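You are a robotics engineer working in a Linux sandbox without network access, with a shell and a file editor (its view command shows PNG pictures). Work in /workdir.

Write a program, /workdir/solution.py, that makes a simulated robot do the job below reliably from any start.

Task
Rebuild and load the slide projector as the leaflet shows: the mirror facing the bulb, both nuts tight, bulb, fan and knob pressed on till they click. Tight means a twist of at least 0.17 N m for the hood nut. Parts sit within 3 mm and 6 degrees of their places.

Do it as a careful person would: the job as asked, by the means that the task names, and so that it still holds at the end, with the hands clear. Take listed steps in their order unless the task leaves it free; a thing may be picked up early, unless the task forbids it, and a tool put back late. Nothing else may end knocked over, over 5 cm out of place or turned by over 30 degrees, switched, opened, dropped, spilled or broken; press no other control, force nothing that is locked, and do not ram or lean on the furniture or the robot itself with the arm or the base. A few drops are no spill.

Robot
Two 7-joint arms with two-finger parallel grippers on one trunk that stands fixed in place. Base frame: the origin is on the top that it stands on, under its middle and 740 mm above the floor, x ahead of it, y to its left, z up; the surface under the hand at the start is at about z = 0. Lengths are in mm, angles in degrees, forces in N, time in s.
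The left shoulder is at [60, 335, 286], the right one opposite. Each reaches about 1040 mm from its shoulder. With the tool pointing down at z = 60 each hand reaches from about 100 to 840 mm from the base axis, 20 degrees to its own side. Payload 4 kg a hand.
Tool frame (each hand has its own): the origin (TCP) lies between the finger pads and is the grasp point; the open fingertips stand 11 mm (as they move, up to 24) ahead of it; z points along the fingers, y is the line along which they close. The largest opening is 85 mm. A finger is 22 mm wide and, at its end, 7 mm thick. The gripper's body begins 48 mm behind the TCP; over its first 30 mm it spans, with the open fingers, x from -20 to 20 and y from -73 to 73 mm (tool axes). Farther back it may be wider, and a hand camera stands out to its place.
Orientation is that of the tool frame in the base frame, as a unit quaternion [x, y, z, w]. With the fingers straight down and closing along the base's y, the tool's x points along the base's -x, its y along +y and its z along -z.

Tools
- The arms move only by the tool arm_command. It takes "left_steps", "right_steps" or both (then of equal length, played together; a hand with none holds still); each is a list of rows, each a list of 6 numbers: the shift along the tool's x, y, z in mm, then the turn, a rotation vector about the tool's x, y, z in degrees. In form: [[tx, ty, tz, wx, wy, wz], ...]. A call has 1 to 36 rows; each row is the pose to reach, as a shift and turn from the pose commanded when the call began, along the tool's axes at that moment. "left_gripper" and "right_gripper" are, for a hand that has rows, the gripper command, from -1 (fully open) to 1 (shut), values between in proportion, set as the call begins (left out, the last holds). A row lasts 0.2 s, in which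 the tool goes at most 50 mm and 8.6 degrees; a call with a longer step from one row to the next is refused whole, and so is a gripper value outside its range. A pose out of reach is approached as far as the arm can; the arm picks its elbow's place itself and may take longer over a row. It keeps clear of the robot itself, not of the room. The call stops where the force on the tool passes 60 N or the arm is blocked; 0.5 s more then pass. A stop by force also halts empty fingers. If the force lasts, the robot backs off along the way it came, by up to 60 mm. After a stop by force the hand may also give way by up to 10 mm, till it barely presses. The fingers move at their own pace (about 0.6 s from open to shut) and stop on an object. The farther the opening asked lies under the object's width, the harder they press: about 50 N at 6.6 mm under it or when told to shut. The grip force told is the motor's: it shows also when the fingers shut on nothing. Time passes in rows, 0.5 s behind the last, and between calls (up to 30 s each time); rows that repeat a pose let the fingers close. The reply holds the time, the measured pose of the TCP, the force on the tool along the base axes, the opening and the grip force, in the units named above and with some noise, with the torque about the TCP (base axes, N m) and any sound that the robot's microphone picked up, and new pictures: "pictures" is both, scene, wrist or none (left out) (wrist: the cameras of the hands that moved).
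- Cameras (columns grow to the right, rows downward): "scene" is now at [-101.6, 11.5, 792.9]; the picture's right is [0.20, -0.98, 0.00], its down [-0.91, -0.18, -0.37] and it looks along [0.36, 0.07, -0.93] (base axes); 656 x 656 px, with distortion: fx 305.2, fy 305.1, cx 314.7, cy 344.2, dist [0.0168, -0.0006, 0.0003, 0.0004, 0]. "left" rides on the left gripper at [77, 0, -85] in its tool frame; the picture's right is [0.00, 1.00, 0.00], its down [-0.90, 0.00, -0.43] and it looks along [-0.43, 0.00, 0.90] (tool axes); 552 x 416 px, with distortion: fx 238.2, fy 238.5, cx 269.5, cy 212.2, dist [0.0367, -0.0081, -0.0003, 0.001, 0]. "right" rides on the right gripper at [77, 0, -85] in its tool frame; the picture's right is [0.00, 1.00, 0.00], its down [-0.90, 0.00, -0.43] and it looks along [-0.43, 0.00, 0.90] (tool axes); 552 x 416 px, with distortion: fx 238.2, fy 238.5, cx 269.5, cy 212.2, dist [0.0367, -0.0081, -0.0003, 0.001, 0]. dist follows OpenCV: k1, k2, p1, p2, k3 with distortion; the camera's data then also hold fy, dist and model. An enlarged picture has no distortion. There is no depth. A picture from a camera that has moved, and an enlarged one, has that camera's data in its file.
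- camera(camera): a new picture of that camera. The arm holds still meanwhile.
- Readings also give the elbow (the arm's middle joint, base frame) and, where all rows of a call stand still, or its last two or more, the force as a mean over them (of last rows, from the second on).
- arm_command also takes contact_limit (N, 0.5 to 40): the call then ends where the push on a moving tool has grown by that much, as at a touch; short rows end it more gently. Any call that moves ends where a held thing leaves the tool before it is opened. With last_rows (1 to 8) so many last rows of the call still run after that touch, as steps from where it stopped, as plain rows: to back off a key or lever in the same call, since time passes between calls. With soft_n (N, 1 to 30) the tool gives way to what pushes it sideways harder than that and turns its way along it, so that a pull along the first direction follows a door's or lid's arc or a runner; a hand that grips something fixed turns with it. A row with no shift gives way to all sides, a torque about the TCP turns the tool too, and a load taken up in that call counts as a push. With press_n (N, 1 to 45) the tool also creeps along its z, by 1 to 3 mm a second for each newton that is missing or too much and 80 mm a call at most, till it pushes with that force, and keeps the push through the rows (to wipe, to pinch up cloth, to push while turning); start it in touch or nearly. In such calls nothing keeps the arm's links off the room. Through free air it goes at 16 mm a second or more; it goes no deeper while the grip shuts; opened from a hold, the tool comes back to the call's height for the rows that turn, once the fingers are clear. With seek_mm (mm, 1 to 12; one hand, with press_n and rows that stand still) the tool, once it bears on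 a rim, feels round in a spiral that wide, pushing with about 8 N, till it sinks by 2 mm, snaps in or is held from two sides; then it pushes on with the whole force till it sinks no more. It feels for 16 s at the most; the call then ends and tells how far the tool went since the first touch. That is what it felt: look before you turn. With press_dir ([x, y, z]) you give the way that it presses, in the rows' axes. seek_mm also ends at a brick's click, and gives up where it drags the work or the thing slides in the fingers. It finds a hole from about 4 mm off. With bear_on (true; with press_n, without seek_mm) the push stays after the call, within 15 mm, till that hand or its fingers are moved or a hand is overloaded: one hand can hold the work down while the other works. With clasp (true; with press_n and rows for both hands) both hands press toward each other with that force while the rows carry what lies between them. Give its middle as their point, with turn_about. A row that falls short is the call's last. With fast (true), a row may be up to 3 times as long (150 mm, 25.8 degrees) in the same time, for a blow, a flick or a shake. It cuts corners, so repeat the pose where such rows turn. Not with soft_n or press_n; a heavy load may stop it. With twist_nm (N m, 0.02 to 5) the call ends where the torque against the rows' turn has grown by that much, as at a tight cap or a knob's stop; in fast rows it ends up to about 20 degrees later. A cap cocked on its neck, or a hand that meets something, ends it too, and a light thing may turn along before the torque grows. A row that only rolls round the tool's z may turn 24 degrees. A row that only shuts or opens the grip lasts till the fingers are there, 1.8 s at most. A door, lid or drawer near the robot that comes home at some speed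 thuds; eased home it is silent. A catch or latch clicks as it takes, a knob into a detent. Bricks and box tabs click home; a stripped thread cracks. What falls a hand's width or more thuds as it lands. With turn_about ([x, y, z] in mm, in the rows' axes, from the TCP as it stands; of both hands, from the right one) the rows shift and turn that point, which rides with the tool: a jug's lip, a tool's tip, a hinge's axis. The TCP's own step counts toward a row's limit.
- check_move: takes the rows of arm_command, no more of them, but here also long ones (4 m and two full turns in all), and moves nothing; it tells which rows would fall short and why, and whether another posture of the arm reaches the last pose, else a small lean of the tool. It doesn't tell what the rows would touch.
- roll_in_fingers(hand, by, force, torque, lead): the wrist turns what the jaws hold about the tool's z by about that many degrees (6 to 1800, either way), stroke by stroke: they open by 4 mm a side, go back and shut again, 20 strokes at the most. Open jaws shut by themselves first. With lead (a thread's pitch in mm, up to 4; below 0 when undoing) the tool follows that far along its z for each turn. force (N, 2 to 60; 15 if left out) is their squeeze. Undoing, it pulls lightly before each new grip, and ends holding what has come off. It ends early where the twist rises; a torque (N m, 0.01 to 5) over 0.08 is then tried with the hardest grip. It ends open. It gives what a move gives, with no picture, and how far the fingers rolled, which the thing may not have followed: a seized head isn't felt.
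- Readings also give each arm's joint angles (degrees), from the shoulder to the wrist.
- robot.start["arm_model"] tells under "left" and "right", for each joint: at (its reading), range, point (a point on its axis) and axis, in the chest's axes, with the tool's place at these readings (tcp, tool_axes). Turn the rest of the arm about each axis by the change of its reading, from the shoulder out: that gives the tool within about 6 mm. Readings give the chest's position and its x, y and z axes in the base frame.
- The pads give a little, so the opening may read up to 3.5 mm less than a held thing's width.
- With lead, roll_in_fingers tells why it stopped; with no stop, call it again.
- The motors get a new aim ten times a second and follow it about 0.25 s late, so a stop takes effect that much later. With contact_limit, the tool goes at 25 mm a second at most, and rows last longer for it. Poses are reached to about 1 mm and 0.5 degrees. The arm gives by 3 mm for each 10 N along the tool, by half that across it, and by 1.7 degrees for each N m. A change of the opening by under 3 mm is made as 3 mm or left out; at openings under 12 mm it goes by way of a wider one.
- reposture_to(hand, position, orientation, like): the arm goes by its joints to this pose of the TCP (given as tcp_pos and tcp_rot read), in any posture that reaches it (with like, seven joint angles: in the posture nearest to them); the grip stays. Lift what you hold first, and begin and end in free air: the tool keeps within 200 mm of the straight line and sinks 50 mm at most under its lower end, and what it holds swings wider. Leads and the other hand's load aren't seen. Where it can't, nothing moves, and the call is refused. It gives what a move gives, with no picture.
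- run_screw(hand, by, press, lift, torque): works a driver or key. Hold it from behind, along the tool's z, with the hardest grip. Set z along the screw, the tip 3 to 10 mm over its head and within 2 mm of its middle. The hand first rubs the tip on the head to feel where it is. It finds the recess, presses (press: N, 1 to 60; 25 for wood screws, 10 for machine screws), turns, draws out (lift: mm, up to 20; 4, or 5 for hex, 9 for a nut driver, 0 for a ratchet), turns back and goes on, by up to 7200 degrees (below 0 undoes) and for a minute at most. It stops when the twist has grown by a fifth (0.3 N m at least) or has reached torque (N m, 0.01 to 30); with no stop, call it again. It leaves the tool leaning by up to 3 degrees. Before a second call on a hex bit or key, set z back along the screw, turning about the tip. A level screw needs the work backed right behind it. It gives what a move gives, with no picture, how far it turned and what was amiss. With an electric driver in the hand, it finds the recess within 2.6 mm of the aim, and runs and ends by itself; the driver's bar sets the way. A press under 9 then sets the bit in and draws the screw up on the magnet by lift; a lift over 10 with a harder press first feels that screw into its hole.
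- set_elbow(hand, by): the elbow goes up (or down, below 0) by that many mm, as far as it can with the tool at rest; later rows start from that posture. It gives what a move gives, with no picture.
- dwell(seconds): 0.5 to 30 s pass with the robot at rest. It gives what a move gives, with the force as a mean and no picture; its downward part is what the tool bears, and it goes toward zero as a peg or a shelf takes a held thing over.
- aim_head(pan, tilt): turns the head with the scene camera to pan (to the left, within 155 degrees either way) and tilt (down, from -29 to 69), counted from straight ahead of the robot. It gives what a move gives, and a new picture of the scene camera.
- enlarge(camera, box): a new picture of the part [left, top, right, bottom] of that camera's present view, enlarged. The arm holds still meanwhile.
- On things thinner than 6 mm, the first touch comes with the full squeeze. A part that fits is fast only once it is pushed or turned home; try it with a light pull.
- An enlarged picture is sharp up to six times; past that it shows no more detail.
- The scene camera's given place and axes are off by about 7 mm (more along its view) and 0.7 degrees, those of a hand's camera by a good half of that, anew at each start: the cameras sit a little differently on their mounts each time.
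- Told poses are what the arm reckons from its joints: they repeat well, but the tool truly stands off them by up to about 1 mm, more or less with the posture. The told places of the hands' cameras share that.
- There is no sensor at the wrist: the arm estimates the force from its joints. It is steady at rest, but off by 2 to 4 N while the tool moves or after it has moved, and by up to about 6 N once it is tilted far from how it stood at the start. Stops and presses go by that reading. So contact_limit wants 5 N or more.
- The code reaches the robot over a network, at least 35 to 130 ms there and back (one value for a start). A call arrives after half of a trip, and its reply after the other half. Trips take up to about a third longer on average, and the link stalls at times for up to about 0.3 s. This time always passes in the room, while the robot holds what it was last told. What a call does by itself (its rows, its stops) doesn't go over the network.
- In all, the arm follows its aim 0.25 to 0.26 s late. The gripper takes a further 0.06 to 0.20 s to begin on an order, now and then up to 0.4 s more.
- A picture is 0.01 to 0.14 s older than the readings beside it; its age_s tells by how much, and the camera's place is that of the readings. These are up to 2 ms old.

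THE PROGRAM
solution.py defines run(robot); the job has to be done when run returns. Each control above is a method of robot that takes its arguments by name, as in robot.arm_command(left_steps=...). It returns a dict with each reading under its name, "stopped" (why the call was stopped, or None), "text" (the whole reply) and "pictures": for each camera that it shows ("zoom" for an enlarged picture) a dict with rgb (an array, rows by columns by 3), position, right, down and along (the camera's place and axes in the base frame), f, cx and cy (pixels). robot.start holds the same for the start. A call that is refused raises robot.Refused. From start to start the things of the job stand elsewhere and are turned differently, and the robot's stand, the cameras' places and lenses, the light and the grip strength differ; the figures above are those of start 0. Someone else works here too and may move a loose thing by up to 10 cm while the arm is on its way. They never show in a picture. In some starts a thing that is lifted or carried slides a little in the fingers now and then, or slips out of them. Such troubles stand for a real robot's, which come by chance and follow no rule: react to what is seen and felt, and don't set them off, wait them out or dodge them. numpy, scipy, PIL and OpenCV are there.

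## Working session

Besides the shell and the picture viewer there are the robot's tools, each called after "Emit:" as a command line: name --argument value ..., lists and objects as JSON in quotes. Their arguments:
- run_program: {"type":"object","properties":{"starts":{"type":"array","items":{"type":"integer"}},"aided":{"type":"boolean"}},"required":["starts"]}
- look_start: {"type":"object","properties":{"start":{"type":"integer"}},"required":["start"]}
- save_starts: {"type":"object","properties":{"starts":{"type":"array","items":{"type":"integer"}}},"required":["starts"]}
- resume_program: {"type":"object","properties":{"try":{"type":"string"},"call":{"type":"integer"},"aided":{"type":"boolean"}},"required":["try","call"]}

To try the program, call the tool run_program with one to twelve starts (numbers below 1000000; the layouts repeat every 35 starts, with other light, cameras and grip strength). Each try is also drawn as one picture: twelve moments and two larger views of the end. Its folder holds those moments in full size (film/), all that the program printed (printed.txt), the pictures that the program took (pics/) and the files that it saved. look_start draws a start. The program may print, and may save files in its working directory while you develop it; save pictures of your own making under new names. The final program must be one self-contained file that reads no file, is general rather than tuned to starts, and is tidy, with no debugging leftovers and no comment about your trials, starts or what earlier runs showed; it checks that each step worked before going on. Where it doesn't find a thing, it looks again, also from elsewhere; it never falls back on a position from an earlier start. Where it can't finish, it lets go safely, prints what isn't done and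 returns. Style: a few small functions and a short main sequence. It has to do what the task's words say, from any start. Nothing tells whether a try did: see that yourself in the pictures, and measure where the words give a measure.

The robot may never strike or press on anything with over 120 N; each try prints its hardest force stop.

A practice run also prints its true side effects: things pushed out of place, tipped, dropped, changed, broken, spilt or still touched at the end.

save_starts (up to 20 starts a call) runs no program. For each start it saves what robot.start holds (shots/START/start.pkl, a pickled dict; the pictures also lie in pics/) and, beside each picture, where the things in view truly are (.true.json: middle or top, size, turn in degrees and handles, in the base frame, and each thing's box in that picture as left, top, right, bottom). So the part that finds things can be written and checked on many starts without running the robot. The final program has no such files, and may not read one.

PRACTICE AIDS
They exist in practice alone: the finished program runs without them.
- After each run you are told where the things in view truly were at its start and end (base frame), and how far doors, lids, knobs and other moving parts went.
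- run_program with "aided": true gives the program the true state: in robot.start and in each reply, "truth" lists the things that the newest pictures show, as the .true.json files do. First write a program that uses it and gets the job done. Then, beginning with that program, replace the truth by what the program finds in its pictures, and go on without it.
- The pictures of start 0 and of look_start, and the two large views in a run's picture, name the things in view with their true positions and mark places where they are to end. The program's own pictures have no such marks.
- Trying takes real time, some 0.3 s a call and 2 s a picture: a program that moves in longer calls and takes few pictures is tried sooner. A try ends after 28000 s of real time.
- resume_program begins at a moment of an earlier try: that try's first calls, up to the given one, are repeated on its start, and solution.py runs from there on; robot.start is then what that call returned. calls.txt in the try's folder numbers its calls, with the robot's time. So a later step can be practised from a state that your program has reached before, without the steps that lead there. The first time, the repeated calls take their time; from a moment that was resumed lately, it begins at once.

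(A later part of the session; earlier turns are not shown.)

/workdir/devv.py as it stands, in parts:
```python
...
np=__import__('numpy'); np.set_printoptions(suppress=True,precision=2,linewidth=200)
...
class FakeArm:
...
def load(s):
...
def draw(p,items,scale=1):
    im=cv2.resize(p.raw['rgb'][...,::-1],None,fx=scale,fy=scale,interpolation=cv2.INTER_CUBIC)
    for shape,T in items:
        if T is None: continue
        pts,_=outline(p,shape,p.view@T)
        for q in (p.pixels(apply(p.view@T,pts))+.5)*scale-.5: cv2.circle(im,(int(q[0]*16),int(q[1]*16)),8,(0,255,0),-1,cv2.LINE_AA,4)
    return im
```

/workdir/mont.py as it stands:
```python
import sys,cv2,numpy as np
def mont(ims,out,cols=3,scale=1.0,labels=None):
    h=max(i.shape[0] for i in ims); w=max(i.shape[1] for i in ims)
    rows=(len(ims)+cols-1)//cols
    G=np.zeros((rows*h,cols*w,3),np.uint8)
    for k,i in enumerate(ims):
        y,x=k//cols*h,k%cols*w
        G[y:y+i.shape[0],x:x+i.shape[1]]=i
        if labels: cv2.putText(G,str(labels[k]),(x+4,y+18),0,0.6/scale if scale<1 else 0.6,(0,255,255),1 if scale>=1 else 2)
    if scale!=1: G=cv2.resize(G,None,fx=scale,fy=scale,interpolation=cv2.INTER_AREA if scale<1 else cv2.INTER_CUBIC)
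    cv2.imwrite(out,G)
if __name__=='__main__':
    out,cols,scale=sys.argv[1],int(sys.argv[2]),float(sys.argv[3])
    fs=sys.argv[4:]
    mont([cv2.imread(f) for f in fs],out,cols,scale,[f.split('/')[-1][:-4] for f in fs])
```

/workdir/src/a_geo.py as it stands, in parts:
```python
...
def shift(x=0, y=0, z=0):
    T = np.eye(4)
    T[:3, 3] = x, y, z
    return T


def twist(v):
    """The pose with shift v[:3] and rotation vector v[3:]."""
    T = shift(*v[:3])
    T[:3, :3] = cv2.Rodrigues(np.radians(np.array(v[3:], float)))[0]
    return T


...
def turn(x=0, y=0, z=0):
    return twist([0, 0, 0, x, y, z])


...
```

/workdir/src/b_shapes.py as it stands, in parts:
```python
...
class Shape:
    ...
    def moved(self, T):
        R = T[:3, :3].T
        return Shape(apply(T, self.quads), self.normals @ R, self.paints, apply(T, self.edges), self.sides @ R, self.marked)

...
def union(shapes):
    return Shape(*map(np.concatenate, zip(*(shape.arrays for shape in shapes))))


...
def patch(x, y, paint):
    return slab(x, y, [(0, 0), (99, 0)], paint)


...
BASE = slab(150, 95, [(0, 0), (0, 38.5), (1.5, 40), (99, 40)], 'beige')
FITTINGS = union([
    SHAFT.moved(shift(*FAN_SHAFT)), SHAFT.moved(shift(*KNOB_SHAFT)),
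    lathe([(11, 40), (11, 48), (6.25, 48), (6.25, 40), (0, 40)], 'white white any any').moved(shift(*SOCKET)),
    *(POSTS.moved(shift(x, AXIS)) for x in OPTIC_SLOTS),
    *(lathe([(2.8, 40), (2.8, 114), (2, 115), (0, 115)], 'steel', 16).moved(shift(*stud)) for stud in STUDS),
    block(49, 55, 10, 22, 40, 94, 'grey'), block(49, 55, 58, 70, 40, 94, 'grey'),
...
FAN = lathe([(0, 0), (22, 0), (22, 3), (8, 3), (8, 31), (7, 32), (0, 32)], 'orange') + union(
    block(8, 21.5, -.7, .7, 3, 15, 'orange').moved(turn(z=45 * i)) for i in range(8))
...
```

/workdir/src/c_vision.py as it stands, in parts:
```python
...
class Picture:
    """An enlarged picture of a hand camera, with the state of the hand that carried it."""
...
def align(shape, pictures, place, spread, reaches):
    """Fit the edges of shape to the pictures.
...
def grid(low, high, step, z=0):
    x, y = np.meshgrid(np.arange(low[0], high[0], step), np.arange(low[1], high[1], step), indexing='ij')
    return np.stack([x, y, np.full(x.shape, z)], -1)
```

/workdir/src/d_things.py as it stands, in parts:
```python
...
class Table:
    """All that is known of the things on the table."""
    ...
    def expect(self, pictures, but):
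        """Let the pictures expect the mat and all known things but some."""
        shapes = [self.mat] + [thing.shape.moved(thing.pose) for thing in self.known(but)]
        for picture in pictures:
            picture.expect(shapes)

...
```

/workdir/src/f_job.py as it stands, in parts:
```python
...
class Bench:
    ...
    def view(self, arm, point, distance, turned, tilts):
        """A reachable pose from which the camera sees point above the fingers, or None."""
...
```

```bash
cd /workdir; cut -c1-260 runs/012_start2/log.txt; for s in 0 4; do grep -v '^   #' runs/012_start$s/log.txt | cut -c1-200; done
```

```text
   #1 t=7.7 reposture_to left    -> [300.0, 600.5, 400.1] F[-0.8, 0.4, -0.9] o85.3 q[-47   6   2  82   0  91   1] 
   #2 t=15.3 reposture_to right    -> [300.1, -600.2, 399.5] F[-0.2, -1.6, 0.4] o85.3 q[-44   6   5  83  -1  91   1] 
   #3 t=20.3 arm_command left 21 [-80.8 177.9  -3.9   4.    6.7 -35.6] {'left_gripper': -1.0} -> [377.5, 420.7, 403.7] F[-1.2, -0.1, -0.9] o85.3 q[-21   2 -13  87   8  90 -75] ["left joints allow a turn about the tool's z of: [250.0, -100.0]"]
   #4 t=21.9 arm_command left 5 [-33.1   6.3  -4.5  -0.9   1.5  -6.6] {'left_gripper': -1.0} -> [380.3, 387.3, 404.3] F[-0.1, 1.1, -1.4] o85.3 q[-17   1 -16  88   9  90 -89] ["left joints allow a turn about the tool's z of: [260.0, -80.0]"]
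   #7 t=26.1 arm_command left 17 [-415.    -2.8  -64.8   -0.2    0.1    0.3] {'left_gripper': -1.0} -> [379.3, -33.0, 402.9] F[-1.7, 0.2, -0.5] o85.3 q[  40   33  -29   48   21  110 -150] ["left joints allow a turn about the tool's z of: [340.0, -30.0]"]
   #10 t=31.2 arm_command left 21 [175.8 -73.7  26.6  -9.5  -2.7  66.3] {'left_gripper': -1.0} -> [305.8, 145.0, 403.6] F[0.0, 0.7, -0.9] o85.3 q[  2  -4 -37  92   4  87 -62] ["left joints allow a turn about the tool's z of: [240.0, -110.0]"]
   #11 t=33.6 arm_command left 8 [-14.3 -65.7  -2.5  -2.5   2.1  22.7] {'left_gripper': -1.0} -> [267.1, 199.5, 404.6] F[-1.5, 0.0, 1.3] o85.3 q[  1 -17 -25 101  -3  86 -25] ["left joints allow a turn about the tool's z of: [220.0, -220.0]"]
   #14 t=38.6 arm_command left 21 [  72.2 -329.9   10.7    4.5   -7.8  -40.2]  -> [339.3, 530.3, 404.5] F[-0.8, 0.1, -0.7] o85.3 q[-27   3   9  86   1  90  -5] ["left joints allow a turn about the tool's z of: [180.0, -170.0]"]
   #15 t=40.2 arm_command left 5 [ 16.1 -78.6   6.   -0.7  -1.2  -7.4]  -> [300.8, 599.9, 400.7] F[-0.4, 1.3, 0.8] o85.3 q[-35   6  16  83  -2  91   2] ["left joints allow a turn about the tool's z of: [170.0, -180.0]"]
   #16 t=45.0 arm_command right 21 [ -81.8 -177.1   -4.1   -4.     6.8   35.3] {'right_gripper': -1.0} -> [377.1, -420.5, 404.3] F[0.4, -0.4, -0.3] o85.3 q[-18   2 -10  87   8  91 -75] ["right joints allow a turn about the tool's z of: [100.0, -250.0]"]
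   #17 t=46.5 arm_command right 5 [-33.   -6.3  -4.5   0.9   1.5   6.6] {'right_gripper': -1.0} -> [379.6, -387.0, 403.9] F[0.4, -0.4, 1.0] o85.3 q[-14   1 -13  88  10  90 -88] ["right joints allow a turn about the tool's z of: [80.0, -260.0]"]
   #20 t=50.8 arm_command right 17 [-414.3   -1.7  -67.5   -0.2   -0.2    0.1] {'right_gripper': -1.0} -> [379.9, 32.9, 403.9] F[-0.8, 0.9, -1.3] o85.3 q[  40   33  -28   48   20  110 -150] ["right joints allow a turn about the tool's z of: [30.0, -330.0]"]
   #23 t=55.9 arm_command right 21 [176.1  72.7  27.2   9.6  -2.4 -66.6] {'right_gripper': -1.0} -> [306.8, -145.3, 404.6] F[0.4, 0.7, -0.4] o85.3 q[  2  -3 -37  91   3  88 -62] ["right joints allow a turn about the tool's z of: [110.0, -230.0]"]
   #24 t=58.0 arm_command right 8 [-14.1  65.9  -2.5   2.4   2.2 -22.9] {'right_gripper': -1.0} -> [268.3, -200.3, 405.0] F[-2.2, 1.7, 1.1] o85.3 q[  0 -17 -25 101  -3  86 -24] ["right joints allow a turn about the tool's z of: [220.0, -220.0]"]
   #27 t=68.2 arm_command right 21 [  22.2 -251.1    4.    -8.7    1.    51.8]  -> [289.3, 50.6, 404.2] F[1.5, 0.5, 1.2] o85.3 q[  41   27  -44   62   26  104 -130] ["right joints allow a turn about the tool's z of: [50.0, -320.0]"]
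   #28 t=69.3 arm_command right 3 [-9.3  0.  52.7  0.   0.   0. ]  -> [289.7, 50.2, 350.5] F[-0.9, 1.3, 1.1] o85.3 q[  40   27  -43   72   25   95 -132] ["right joints allow a turn about the tool's z of: [50.0, -330.0]"]
   #30 t=72.8 arm_command right 13 [ 44.1  -0.7 140.3   0.  -20.1   0.2]  -> [331.6, -3.1, 220.2] F[-1.2, 1.9, -1.1] o85.3 q[  10   28  -47   98   12   60 -112] ["right joints allow a turn about the tool's z of: [80.0, -340.0]"]
   #32 t=78.3 arm_command right 21 [ 34.6 116.4 -37.5  13.   19.  -83. ]  -> [264.5, -106.2, 251.9] F[1.1, 0.0, -0.2] o85.3 q[-16 -16 -46 130 -26  44  14] ["right joints allow a turn about the tool's z of: [150.0, -190.0]"]
   #33 t=80.0 arm_command right 6 [-21.6  10.   -9.   -0.3   4.4 -17.9]  -> [249.6, -126.8, 251.3] F[1.6, 0.8, 0.7] o85.3 q[ -4 -22 -32 136 -29  42  37] ["right joints allow a turn about the tool's z of: [160.0, -270.0]"]
   #35 t=83.3 arm_command right 11 [ 66.1  -0.1  72.5   0.  -25.   -0.2]  -> [310.4, -59.7, 213.8] F[-1.1, 0.7, 1.2] o85.3 q[  4  25 -59 107  24  62 -25] ["right joints allow a turn about the tool's z of: [170.0, -250.0]"]
   #37 t=88.4 arm_command right 21 [ 42.9  45.4  -0.1   6.3   1.6 -61.9]  -> [373.3, -58.8, 213.8] F[-1.1, 1.6, 0.4] o85.3 q[ -6  43 -75  97  37  74  34] ["right joints allow a turn about the tool's z of: [250.0, -170.0]"]
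   #38 t=91.6 arm_command right 13 [-20.   37.1   7.6   0.5   4.1 -37.9]  -> [413.3, -65.0, 202.1] F[0.4, 0.5, 0.8] o85.3 q[-10  54 -83  91  45  80  72] ["right joints allow a turn about the tool's z of: [350.0, -120.0]"]
   #40 t=95.3 arm_command right 14 [ 124.1    0.7 -143.1    0.1  -19.9   -0.2]  -> [331.8, -12.6, 364.9] F[2.1, -2.2, 0.6] o85.3 q[ 11  33 -82  79  42 100  60] ["right joints allow a turn about the tool's z of: [260.0, -130.0]"]
calibrate right 6 0.75 [-3.2   0.37 -5.88  0.17  0.11  0.14] [348.1 -25.8   0.    0.    0.  -94.9] 
   #42 t=102.1 arm_command right 21 [-310.6 -341.3   18.3   12.6    0.5  139.9]  -> [410.1, -466.7, 400.4] F[0.7, 0.5, -3.0] o85.3 q[-64  16 -60  79  16  93  12] ["right joints allow a turn about the tool's z of: [200.0, -200.0]"]
   #43 t=104.7 arm_command right 10 [-127.6  118.5    8.     2.9   -0.2   55.2]  -> [298.6, -599.7, 399.7] F[0.1, 2.2, -0.4] o85.3 q[-85  10 -44  82   7  91  -7] ["right joints allow a turn about the tool's z of: [170.0, -230.0]"]
   #44 t=109.5 arm_command left 21 [-120.7  371.8   -0.8   -7.8   -2.1  128.2]  -> [496.0, 260.9, 400.1] F[-1.1, 1.1, 0.0] o85.3 q[ -6  21 -18  65   0  98  70] ["left joints allow a turn about the tool's z of: [140.0, -260.0]"]
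   #45 t=112.9 arm_command left 14 [223.4 102.4  75.8  -5.5   1.9  70.6]  -> [427.4, 18.2, 350.7] F[0.0, 0.2, -0.7] o85.3 q[ 16  31 -36  63   8  94 104] ["left joints allow a turn about the tool's z of: [100.0, -300.0]"]
   #47 t=116.4 arm_command left 13 [ 43.6  -0.7 140.3   0.1 -20.2   0.2]  -> [368.9, -14.8, 220.1] F[-1.3, 1.1, -0.9] o85.3 q[ 34  28 -31  92  26  66  78] ["left joints allow a turn about the tool's z of: [130.0, -330.0]"]
   #49 t=121.6 arm_command left 21 [ 35.4 115.2 -38.3  12.9  19.  -83.1]  -> [278.2, 67.7, 251.4] F[-1.3, -1.1, -1.5] o85.3 q[ 25  -5 -23 126  -3  38  23] ["left joints allow a turn about the tool's z of: [150.0, -260.0]"]
   #50 t=123.3 arm_command left 6 [-23.1  10.   -9.5  -0.3   4.3 -18. ]  -> [259.1, 86.1, 251.3] F[-0.8, -0.5, -0.6] o85.3 q[ 23 -12 -21 133 -13  34  16] ["left joints allow a turn about the tool's z of: [260.0, -250.0]"]
   #52 t=126.4 arm_command left 11 [ 66.1   0.4  72.5  -0.  -25.1   0.1]  -> [315.4, 15.7, 214.2] F[-0.4, 0.5, -0.5] o85.3 q[ 29  22 -29 101  12  61 -11] ["left joints allow a turn about the tool's z of: [240.0, -180.0]"]
   #54 t=131.6 arm_command left 21 [ 44.2  46.4  -0.1   6.3   1.8 -63.1]  -> [306.0, -48.1, 214.2] F[-0.5, 0.6, -1.4] o85.3 q[ 53  27 -12  91  12  66 -80] ["left joints allow a turn about the tool's z of: [300.0, -160.0]"]
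   #55 t=134.7 arm_command left 13 [-19.7  35.7   7.9   0.4   3.9 -37. ]  -> [294.5, -85.9, 201.7] F[-1.4, -0.5, 0.3] o85.3 q[  65   31   -2   86   11   68 -120] ["left joints allow a turn about the tool's z of: [340.0, -100.0]"]
   #57 t=138.3 arm_command left 13 [ 124.6    0.9 -143.5    0.2  -20.    -0.1]  -> [359.7, -13.3, 365.2] F[-0.2, -0.1, -1.0] o85.3 q[ 41  19  -2  74  -9  87 -91] ["left joints allow a turn about the tool's z of: [320.0, -90.0]"]
calibrate left 6 0.75 [ 2.46 -1.81 -0.6  -0.09  0.37 -0.26] [348.4 -25.9   0.2   0.    0.  -94.5] 
match leaflet 1.24 [526.  -49.1   0.   -0.   -0.   -0.1] 
match hood 1.27 [452.5 368.8   0.   -0.   -0.   -9.9] 
match slide rack 1.21 [ 287.6 -308.3   -0.2   -0.     0.    89.2] 
match optics rack 1.24 [157.3 231.2  -0.    0.    0.  -80. ] 
match magazine 1.14 [ 108.5  -70.7    0.1    0.    -0.  -105.5] 
match stand 1.54 [355.5 180.1  -0.   -0.    0.  -15.4] 
match bulb 1.42 [458.8 196.3   9.   65.8  71.4 -65.8] 
match rear nut 1.31 [ 195.5 -457.5   -0.    -0.    -0.   170.7] 
match front nut 1.23 [ 261.3 -439.7   -0.    -0.    -0.    12.1] 
match fan 1.19 [144.5  63.5   0.    0.    0.  159.2] 
match cradle 1.18 [ 451.9 -266.     0.     0.    -0.   -90.4] 
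match lens 1.11 [ 542.  -359.6   22.9   -3.7   -3.7  -89.5] 
match knob 1.04 [  68.  -172.6    0.    -0.     0.    -4.3] 
==== checkpoint ready call 58 cpu 43.78 
plan fan 0.16 right 0 
   #59 t=173.1 arm_command left 21 [ 409.2 -337.6 -107.8   -1.4    9.5    0.9]  -> [384.9, 526.3, 400.8] F[0.0, 1.1, -1.1] o85.3 q[-16   9  20  80  -5  92 -12] ["left joints allow a turn about the tool's z of: [190.0, -170.0]"]
   #60 t=174.9 arm_command left 6 [  -0.5 -110.6   -3.2    1.7    0.4    0.1]  -> [303.6, 600.5, 401.3] F[0.0, 0.0, -0.2] o85.3 q[-26   7  26  83  -3  91   4] ["left joints allow a turn about the tool's z of: [170.0, -180.0]"]
   #61 t=180.3 arm_command right 21 [-250.6 -393.6    0.     0.    -0.   -78.6] {'right_gripper': 0.2941176470588235} -> [424.7, -150.1, 399.1] F[-0.1, 0.2, 0.2] o29.9 q[-15  24 -66  73  22  96 -16] ["right joints allow a turn about the tool's z of: [170.0, -2
   #62 t=184.9 arm_command right 20 [-133.1 -326.4  257.7   -0.    -0.   -53.8] {'right_gripper': 0.2941176470588235} -> [144.2, 63.4, 141.5] F[-2.0, 1.4, 0.9] o29.9 q[ 38  40 -62 108  42  59 -34] ["right joints allow a turn about the tool's z of: [220.0, -240
refit fan 1.25 [-1.39  0.3   0.31] [ 0.01 -0.01 -0.21] [1]
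   #64 t=187.2 arm_command right 7 [ 0.3 -1.  74.2 -0.2  0.   0.1]  -> [142.7, 63.3, 67.9] F[-0.7, 1.7, 2.1] o29.9 q[ 43  47 -54 112  51  49 -41] ["right joints allow a turn about the tool's z of: [220.0, -240.0]"]
   #65 t=188.2 arm_command right 2 [ 0.5  0.3  0.6 -0.1  0.1  0.1]  -> [143.7, 64.5, 66.7] F[-0.4, 1.6, 0.6] o29.9 q[ 43  47 -54 112  51  49 -42] ["right joints allow a turn about the tool's z of: [220.0, -240.0]"]
   #66 t=189.2 arm_command right 2 [-0.8 -0.6 -0.6  0.4  0.1  0.1]  -> [143.0, 63.3, 68.0] F[0.2, 2.8, -0.7] o29.9 q[ 43  46 -54 112  51  49 -42] ["right joints allow a turn about the tool's z of: [220.0, -240.0]"]
   #67 t=190.2 arm_command right 2 [ 0.5  0.   0.7 -0.1 -0.1 -0.3]  -> [143.1, 64.0, 67.1] F[0.0, 1.5, 0.0] o29.9 q[ 43  47 -54 112  51  49 -41] ["right joints allow a turn about the tool's z of: [220.0, -240.0]"]
   #68 t=191.9 arm_command right 6 [-0.2  0.1 24.8 -0.2  0.   0.1] {'contact_limit': 8} -> [142.8, 63.5, 42.3] F[0.5, 1.7, 1.3] o29.9 q[ 45  49 -51 113  54  46 -44] ["right joints allow a turn about the tool's z of: [220.0, -240.0]"]
   #69 t=193.5 arm_command right 3 [0. 0. 0. 0. 0. 0.] {'right_gripper': 1.0} -> [142.9, 63.5, 42.4] F[0.6, 1.7, 1.6] o15.5 q[ 45  49 -51 113  54  46 -44] ["right joints allow a turn about the tool's z of: [220.0, -240.0]"]
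   #70 t=195.0 arm_command right 5 [ -0.   -0.1 -30.   -0.    0.   -0. ]  -> [143.0, 64.0, 72.3] F[1.2, 0.9, -0.7] o15.5 q[ 43  46 -54 112  50  49 -40] ["right joints allow a turn about the tool's z of: [220.0, -240.0]"]
   #71 t=198.6 arm_command right 14 [ 48.2 250.4 -42.7   0.    0.2  58.5]  -> [396.3, 86.0, 115.4] F[1.0, -0.8, 0.9] o15.5 q[ 28  49 -44  83  36  62 -52] ["right joints allow a turn about the tool's z of: [190.0, -250.0]"]
held fan 0.46 [-0.58 -0.31  0.23  0.14  0.44  0.35] [0.51 0.18 0.55 0.32 0.56 0.71] [2]
refit body 0.46 [-0.18  2.31  1.25] [ 0.04 -0.01 -0.72] [3]
   #73 t=200.1 arm_command right 3 [ 3.3 -0.7 11.5 -0.1 -0.7  0.3] {'contact_limit': 8} -> [398.9, 87.6, 103.9] F[0.7, -0.1, -0.6] o15.5 q[ 28  50 -43  82  36  62 -52] ["right joints allow a turn about the tool's z of: [190.0, -250.0]"]
   #74 t=201.0 arm_command right 2 [ 0.3 -0.4  0.   0.1 -0.1  0.3] {'contact_limit': 8} -> [399.0, 88.4, 103.8] F[0.4, -0.2, 0.1] o15.5 q[ 28  50 -43  82  36  62 -53] ["right joints allow a turn about the tool's z of: [190.0, -250.0]"]
   #75 t=202.0 arm_command right 2 [-0.2  0.3 -0.1  0.1 -0.2 -0.3] {'contact_limit': 8} -> [399.9, 88.3, 103.9] F[1.1, 1.2, 1.6] o15.5 q[ 28  51 -43  81  36  63 -52] ["right joints allow a turn about the tool's z of: [190.0, -250.0]"]
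held fan 0.52 [ 0.03 -0.07 -0.04 -0.01 -0.07  0.  ] [0.5  0.17 0.53 0.31 0.55 0.73] [4]
refit body 0.51 [-0.07  0.67  1.32] [ 0.04 -0.04 -0.26] [5]
   #77 t=203.2 arm_command right 2 [-0.5 -0.3 -1.4 -0.1  0.5  0.5] {'contact_limit': 8} -> [399.1, 87.9, 105.8] F[1.5, 0.8, -0.1] o15.5 q[ 28  50 -43  82  36  62 -52] ["right joints allow a turn about the tool's z of: [190.0, -250.0]"]
   #78 t=204.2 arm_command right 2 [ 0.4 -0.3  0.5 -0.3 -0.2 -0.1] {'contact_limit': 8} -> [398.9, 88.1, 104.7] F[-0.1, 2.1, 2.3] o15.5 q[ 28  51 -44  82  37  63 -53] ["right joints allow a turn about the tool's z of: [190.0, -250.0]"]
   #79 t=205.2 arm_command right 2 [ 0.5 -0.1 -0.6  0.   0.  -0.1] {'contact_limit': 8} -> [398.9, 87.9, 105.7] F[-0.8, 1.9, 3.0] o15.5 q[ 28  51 -44  82  37  63 -53] ["right joints allow a turn about the tool's z of: [190.0, -250.0]"]
held fan 0.52 [-0.04  0.01  0.05 -0.13  0.02  0.02] [0.5  0.17 0.53 0.31 0.55 0.74] [6]
refit body 0.55 [-0.08 -0.35  0.51] [ 0.02 -0.01  0.07] [7]
==== checkpoint fan_over call 80 cpu 45.56 
   #81 t=208.1 arm_command right 16 [ 0.1  0.  22.  -0.   0.  -0. ] {'contact_limit': 8} -> [399.3, 88.5, 97.1] F[-1.5, 0.0, 1.1] o15.5 q[ 28  51 -43  82  37  62 -53] ["right joints allow a turn about the tool's z of: [190.0, -250.0]", "stopped in row 11 (righ
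seat [ -0.2   0.2   7.2   0.2  -0.2 -60.2] 
   #82 t=210.3 arm_command right 8 [0. 0. 0. 0. 0. 0.] {'press_n': 10} -> [399.4, 88.7, 97.1] F[-3.0, -2.4, 9.8] o15.5 q[ 28  51 -43  82  37  62 -53] ["right joints allow a turn about the tool's z of: [190.0, -250.0]"]
seat [ -0.4   0.3   7.2   0.2  -0.2 -60.2] 
   #83 t=212.5 arm_command right 8 [0. 0. 0. 0. 0. 0.] {'press_n': 20} -> [401.5, 89.8, 96.7] F[-1.7, -2.3, 19.7] o15.5 q[ 28  51 -43  82  37  62 -53] ["right joints allow a turn about the tool's z of: [190.0, -250.0]"]
seat [ -1.8   2.5   6.8   0.5   0.1 -60.3] 
   #84 t=214.6 arm_command right 8 [0. 0. 0. 0. 0. 0.] {'press_n': 30} -> [404.2, 91.3, 94.7] F[3.0, -2.2, 29.5] o15.5 q[ 28  51 -42  82  38  61 -54] ["right joints allow a turn about the tool's z of: [190.0, -250.0]"]
seat [ -3.8   5.4   4.8   0.8   0.6 -60.3] 
   #85 t=216.8 arm_command right 8 [0. 0. 0. 0. 0. 0.] {'press_n': 40} -> [404.9, 92.0, 94.2] F[1.3, -3.5, 39.5] o15.8 q[ 28  51 -42  82  37  61 -53] ["right joints allow a turn about the tool's z of: [190.0, -250.0]"]
seat [ -4.5   6.    4.3   0.7   0.5 -60.1] 
   #86 t=218.8 arm_command right 3 [0. 0. 0. 0. 0. 0.] {'right_gripper': 0.39294117647058824} -> [404.9, 92.2, 94.2] F[-0.2, -2.4, 1.4] o25.6 q[ 29  51 -42  82  37  61 -53] ["right joints allow a turn about the tool's z of: [190.0, -250.0]"]
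   #87 t=219.9 arm_command right 5 [  0.3   0.1 -40.    0.    0.   -0. ] {'contact_limit': 10} -> [404.2, 91.9, 94.0] F[-0.5, 0.4, 2.0] o25.6 q[ 29  51 -42  82  37  60 -53] ["right joints allow a turn about the tool's z of: [190.0, -250.0]", "stopped in row 2 
   #88 t=221.4 arm_command right 4 [  0.5   0.1 -40.    0.    0.   -0. ] {'right_gripper': 0.39764705882352935} -> [404.4, 92.5, 134.0] F[1.4, -1.2, -0.4] o25.6 q[ 28  48 -43  80  34  65 -51] ["right joints allow a turn about the tool's z of: [190.0, -250.0]"]
refit body 0.51 [-0.11  0.66  0.38] [ 0.02 -0.01 -0.18] [8]
refit fan 0.65 [-0.1  -0.63  4.53] [-0.15  1.91  1.08] [9]
==== checkpoint fan call 89 cpu 46.00 
calibrate right 6 0.76 [-0.87  0.21  2.15 -0.07  0.17 -0.04] [ 276.8   71.5    0.6   -0.     0.  -139. ] 
calibrate left 6 0.76 [-0.24  2.04 -5.77 -0.12  0.01  0.21] [ 277.    71.5   -0.1   -0.     0.  -138.5] 
match leaflet 1.16 [502.8  78.4   0.1   0.   -0.    0.8] 
match hood 1.41 [394.7 474.3  -0.1  -0.   -0.    7.6] 
match slide rack 1.12 [ 253.3 -228.4   -0.     0.     0.   -77.2] 
match optics rack 1.28 [224.9 378.2  -0.   -0.   -0.  -91.2] 
match magazine 1.33 [ 373.7 -206.1    0.2    0.     0.   -84.2] 
match stand 1.44 [355.1 279.9  -0.    0.    0.    1.3] 
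match cradle 1.30 [ 451.  -166.7    0.    -0.    -0.   -89.9] 
match front nut 1.30 [ 428.3 -366.3    0.     0.    -0.   -39.1] 
match fan 1.19 [110.7 431.7  -0.   -0.    0.   -6.8] 
match lens 1.17 [ 424.1 -306.6   22.9    0.1   -4.7    2. ] 
match rear nut 1.06 [ 171.3 -336.7    0.     0.    -0.  -178.7] 
match knob 0.94 [  43.  -102.8    0.    -0.    -0.  -158.7] 
match bulb 0.53 [616.8 248.3   9.  -58.7  75.4  58.7] 
Traceback (most recent call last):
  File "solution.py", line 1045, in run
    bench.get_ready()
    ~~~~~~~~~~~~~~~^^
  File "solution.py", line 871, in get_ready
    raise Trouble('not found: ' + ', '.join(thing.name for thing in missing))
<run_path>.Trouble: not found: bulb
 
calibrate right 6 0.75 [-0.84 -1.42 13.19  0.17 -0.16  0.39] [284.6  97.4  -0.   -0.    0.  178.7] 
calibrate left 6 0.75 [ 1.01  2.45  3.58 -0.14  0.21  0.65] [283.8  97.1   0.2  -0.    0.  178.7] 
match leaflet 1.12 [519.5  43.   -0.    0.   -0.   -0.7] 
match hood 1.18 [ 444.7  449.2   -0.2   -0.    -0.  -145.3] 
match slide rack 1.18 [ 206.  -235.9   -0.     0.    -0.    90.2] 
match optics rack 1.14 [263.6 370.9   0.   -0.    0.  -90. ] 
match magazine 1.30 [ 309.5 -168.3   -0.3    0.    -0.   -61.9] 
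match stand 1.16 [355.6 280.3   0.    0.   -0.  127.6] 
match rear nut 1.04 [ 384.  -308.9   -0.     0.    -0.   -10.5] 
match lens 1.02 [ 544.7 -382.7   22.9    2.4   -4.3   57.7] 
match fan 1.00 [164.5 264.6   0.   -0.   -0.  171.7] 
match knob 0.99 [272.2 -32.2  -0.   -0.    0.   -2.9] 
match cradle 0.98 [ 450.7 -167.1    0.    -0.    -0.   -90.4] 
match front nut 0.97 [463.  -84.   -0.   -0.    0.    9.1] 
match bulb 0.63 [657.5 207.8   9.  -80.4  61.4  80.4] 
Traceback (most recent call last):
  File "solution.py", line 1045, in run
    bench.get_ready()
    ~~~~~~~~~~~~~~~^^
  File "solution.py", line 871, in get_ready
    raise Trouble('not found: ' + ', '.join(thing.name for thing in missing))
<run_path>.Trouble: not found: bulb
 
```

```bash
cd /workdir; python3 mont.py tmp/m.png 3 0.75 runs/012_start2/dbg/00{1,2,3,6,7,8,9}*.jpg; grep -E '#8[17] ' runs/012_start2/log.txt
```

```text
   #81 t=208.1 arm_command right 16 [ 0.1  0.  22.  -0.   0.  -0. ] {'contact_limit': 8} -> [399.3, 88.5, 97.1] F[-1.5, 0.0, 1.1] o15.5 q[ 28  51 -43  82  37  62 -53] ["right joints allow a turn about the tool's z of: [190.0, -250.0]", "stopped in row 11 (right hand): the force on the tool changed by as much as was asked; the commanded pose now lies on the row's line, as far along as the tool got"]
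   #87 t=219.9 arm_command right 5 [  0.3   0.1 -40.    0.    0.   -0. ] {'contact_limit': 10} -> [404.2, 91.9, 94.0] F[-0.5, 0.4, 2.0] o25.6 q[ 29  51 -42  82  37  60 -53] ["right joints allow a turn about the tool's z of: [190.0, -250.0]", "stopped in row 2 (right hand): the force on the tool changed by as much as was asked; the commanded pose now lies on the row's line, as far along as the tool got"]
```

View /workdir/tmp/m.png

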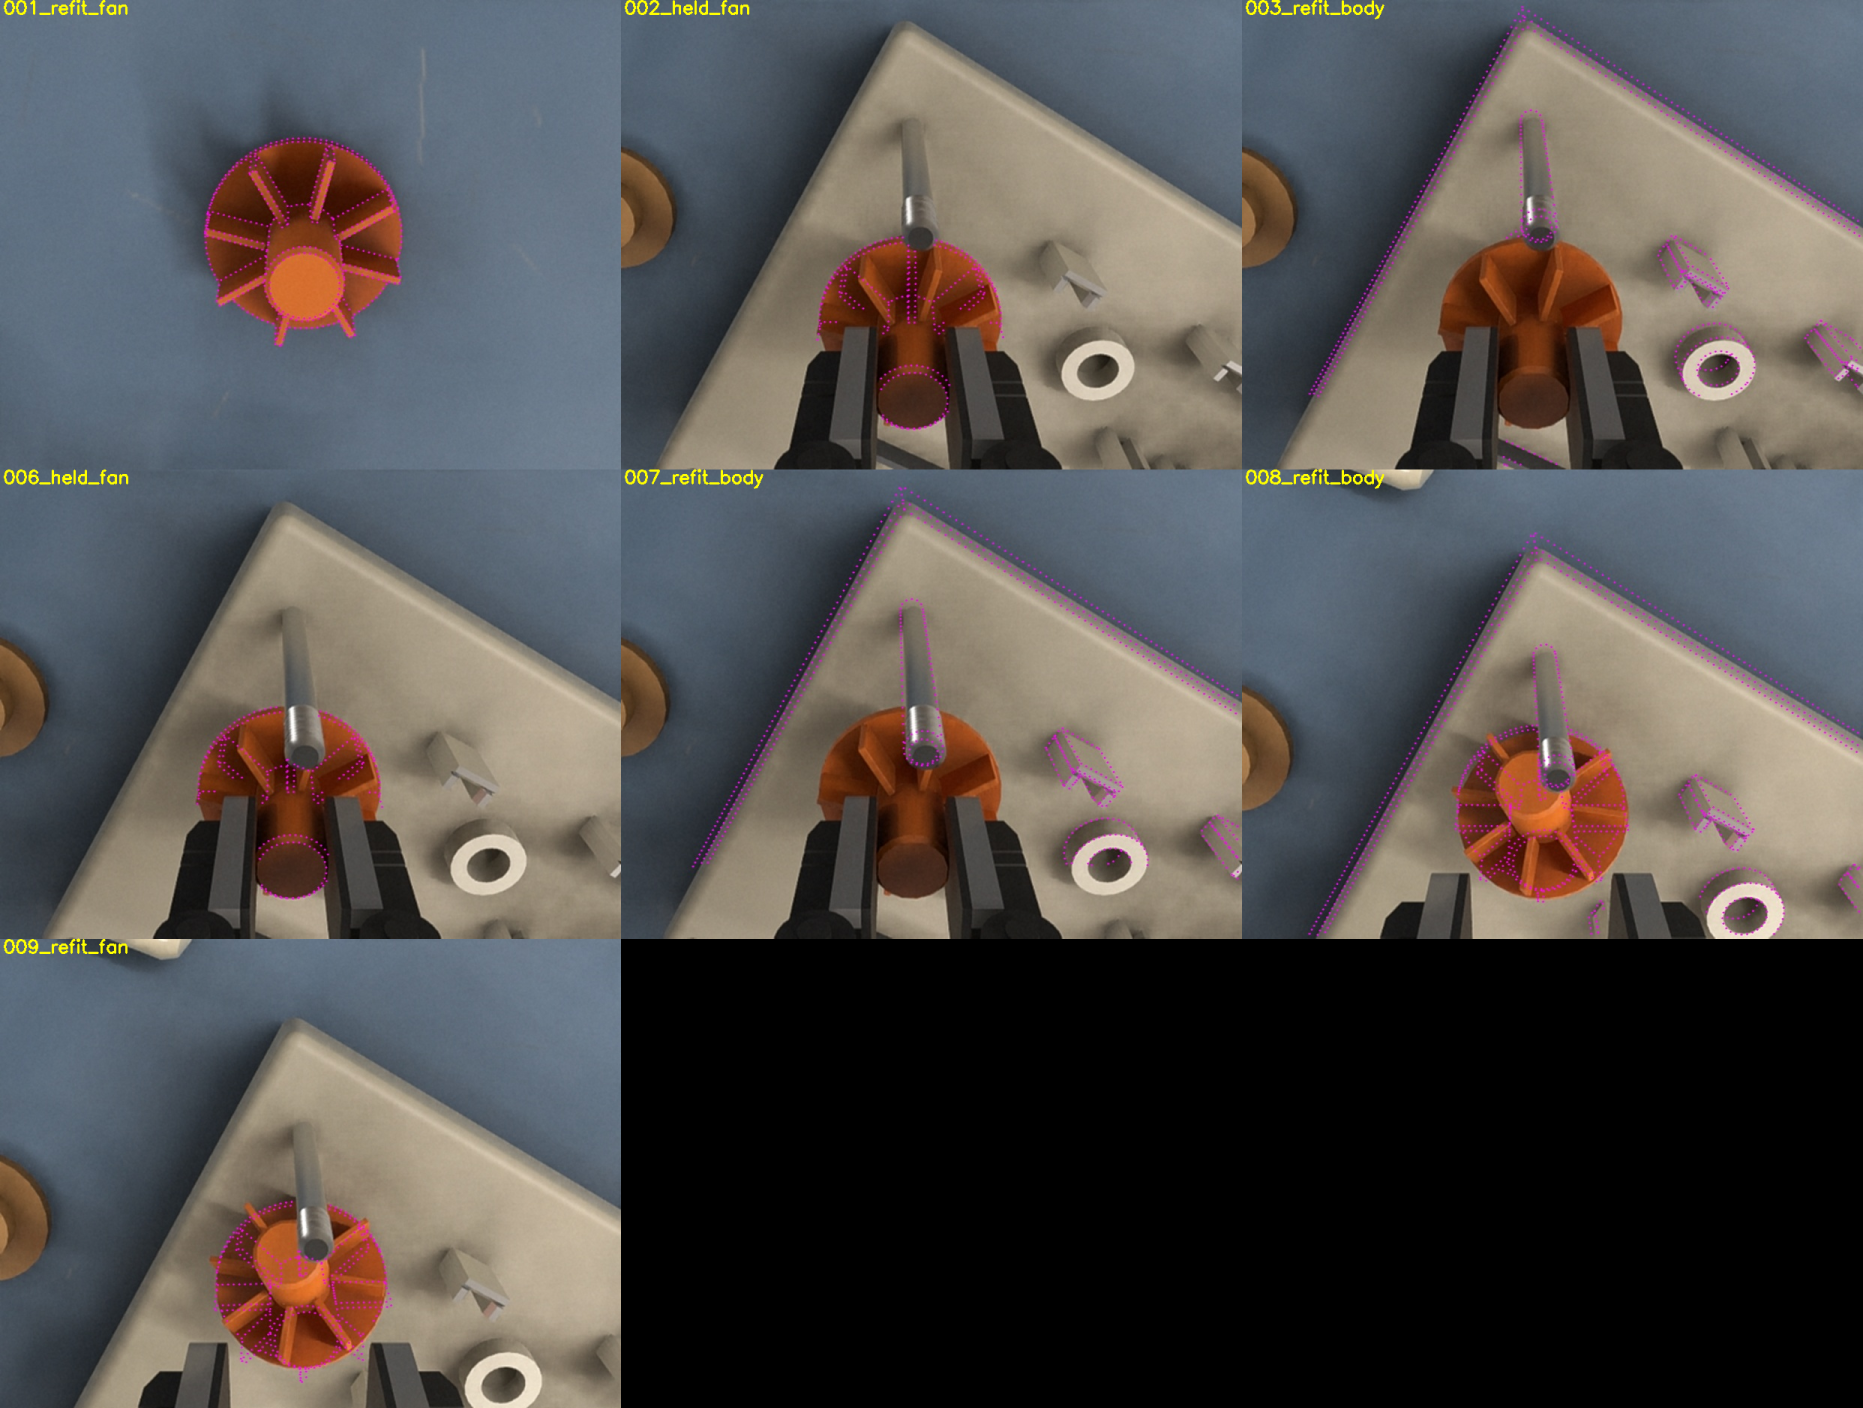

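View /workdir/runs/012_start2/film.png

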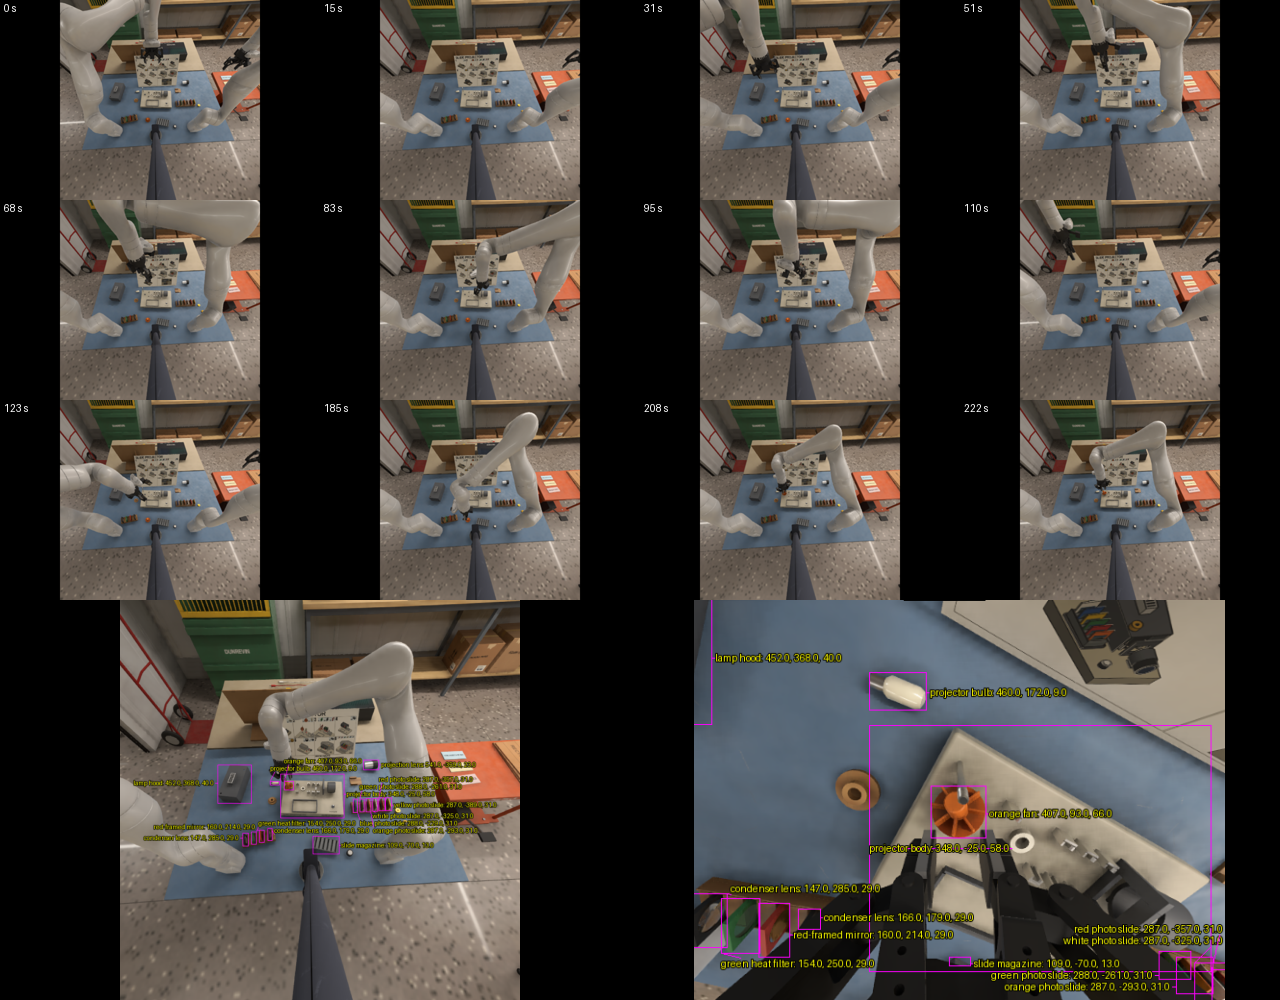

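```bash
cd /workdir; cat >> devv.py <<'E'
def dbg(f):
    d=pickle.load(open(f,'rb')); A=FakeArm('x'); A.eye,A.mat,A.opening,A.pose=d['eye'],d['mat'],d['opening'],d['tool']
    p=Picture(d['data'],A); p.raw=d['data']; W=Table(); st=d['state']
    by={x.name:x for x in (*W.loose,*W.optics,*W.slides)}
    for h,v in st['arms'].items(): by[h]=FakeArm(h); by[h].pose=v[2]
    for n,(b,l) in st['things'].items(): by[n].base,by[n].local=by.get(b),l
    W.low,W.high=st['low'],st['high']; W.mat=union(patch(25, 25, 'mat').moved(shift(*corner + [25, 25, -1])) for corner in grid(W.low - 10, W.high - 20, 50).reshape(-1, 3))
    return p,W,d['pose'],by
E
cat > t11.py <<'E'
from devv import *
ims=[]
for k in ('003','005','008'):
    p,W,pose,by=dbg(glob.glob(f'runs/012_start2/dbg/{k}*.pkl')[0])
    B=shift(348.1,-25.8,0)@turn(z=-94.9)
    W.expect([p],[W.body]) if k!='008' else p.expect([FAN.moved(W.fan.pose)])
    ims.append(draw(p,[(BASE+FITTINGS,B)],1.5))
    for sp in ([3,3,.5,.1,.1,1],[3,3,3,.1,.1,1],[3,3,3,1,1,1]):
        x,C,sh=align(FITTINGS,[p],lambda x,p:p.view@B@twist(x),sp,(3,2,1.5,1,.7,.5)); print(k,x,np.sqrt(np.diag(C)),sh)
    ims.append(draw(p,[(BASE+FITTINGS,B@twist(x))],1.5))
mont(ims,'tmp/m.png',2,1)
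E
python3 t11.py
```

```text
003 [-0.07 -0.99  0.06  0.01  0.    0.07] [0.3  0.15 0.26 0.08 0.08 0.1 ] 0.6840435411010323
003 [-0.07 -0.99  0.06  0.01  0.    0.07] [0.32 0.16 0.31 0.08 0.08 0.11] 0.6745555405652618
003 [-0.21 -0.94  0.11  0.08  0.03  0.02] [0.43 0.19 0.31 0.15 0.13 0.13] 0.6879718769664709
005 [ 0.13 -0.71  0.11  0.01 -0.01  0.13] [0.39 0.17 0.36 0.09 0.08 0.14] 0.623552432824933
005 [-0.16 -0.67  0.46  0.01 -0.01  0.07] [0.46 0.17 0.46 0.09 0.08 0.14] 0.6455264161247135
005 [-0.06 -0.65  0.33  0.12 -0.07  0.03] [0.59 0.18 0.48 0.19 0.14 0.18] 0.6393365858743588
008 [-0.09 -1.01  0.16  0.01 -0.01  0.12] [0.33 0.17 0.35 0.09 0.08 0.12] 0.6817444361333779
008 [-0.32 -0.94  0.52  0.01  0.    0.08] [0.37 0.18 0.46 0.09 0.09 0.12] 0.6932690522172504
008 [-0.33 -0.94  0.47  0.04 -0.01  0.05] [0.5  0.21 0.51 0.19 0.17 0.15] 0.6835157373976527
```

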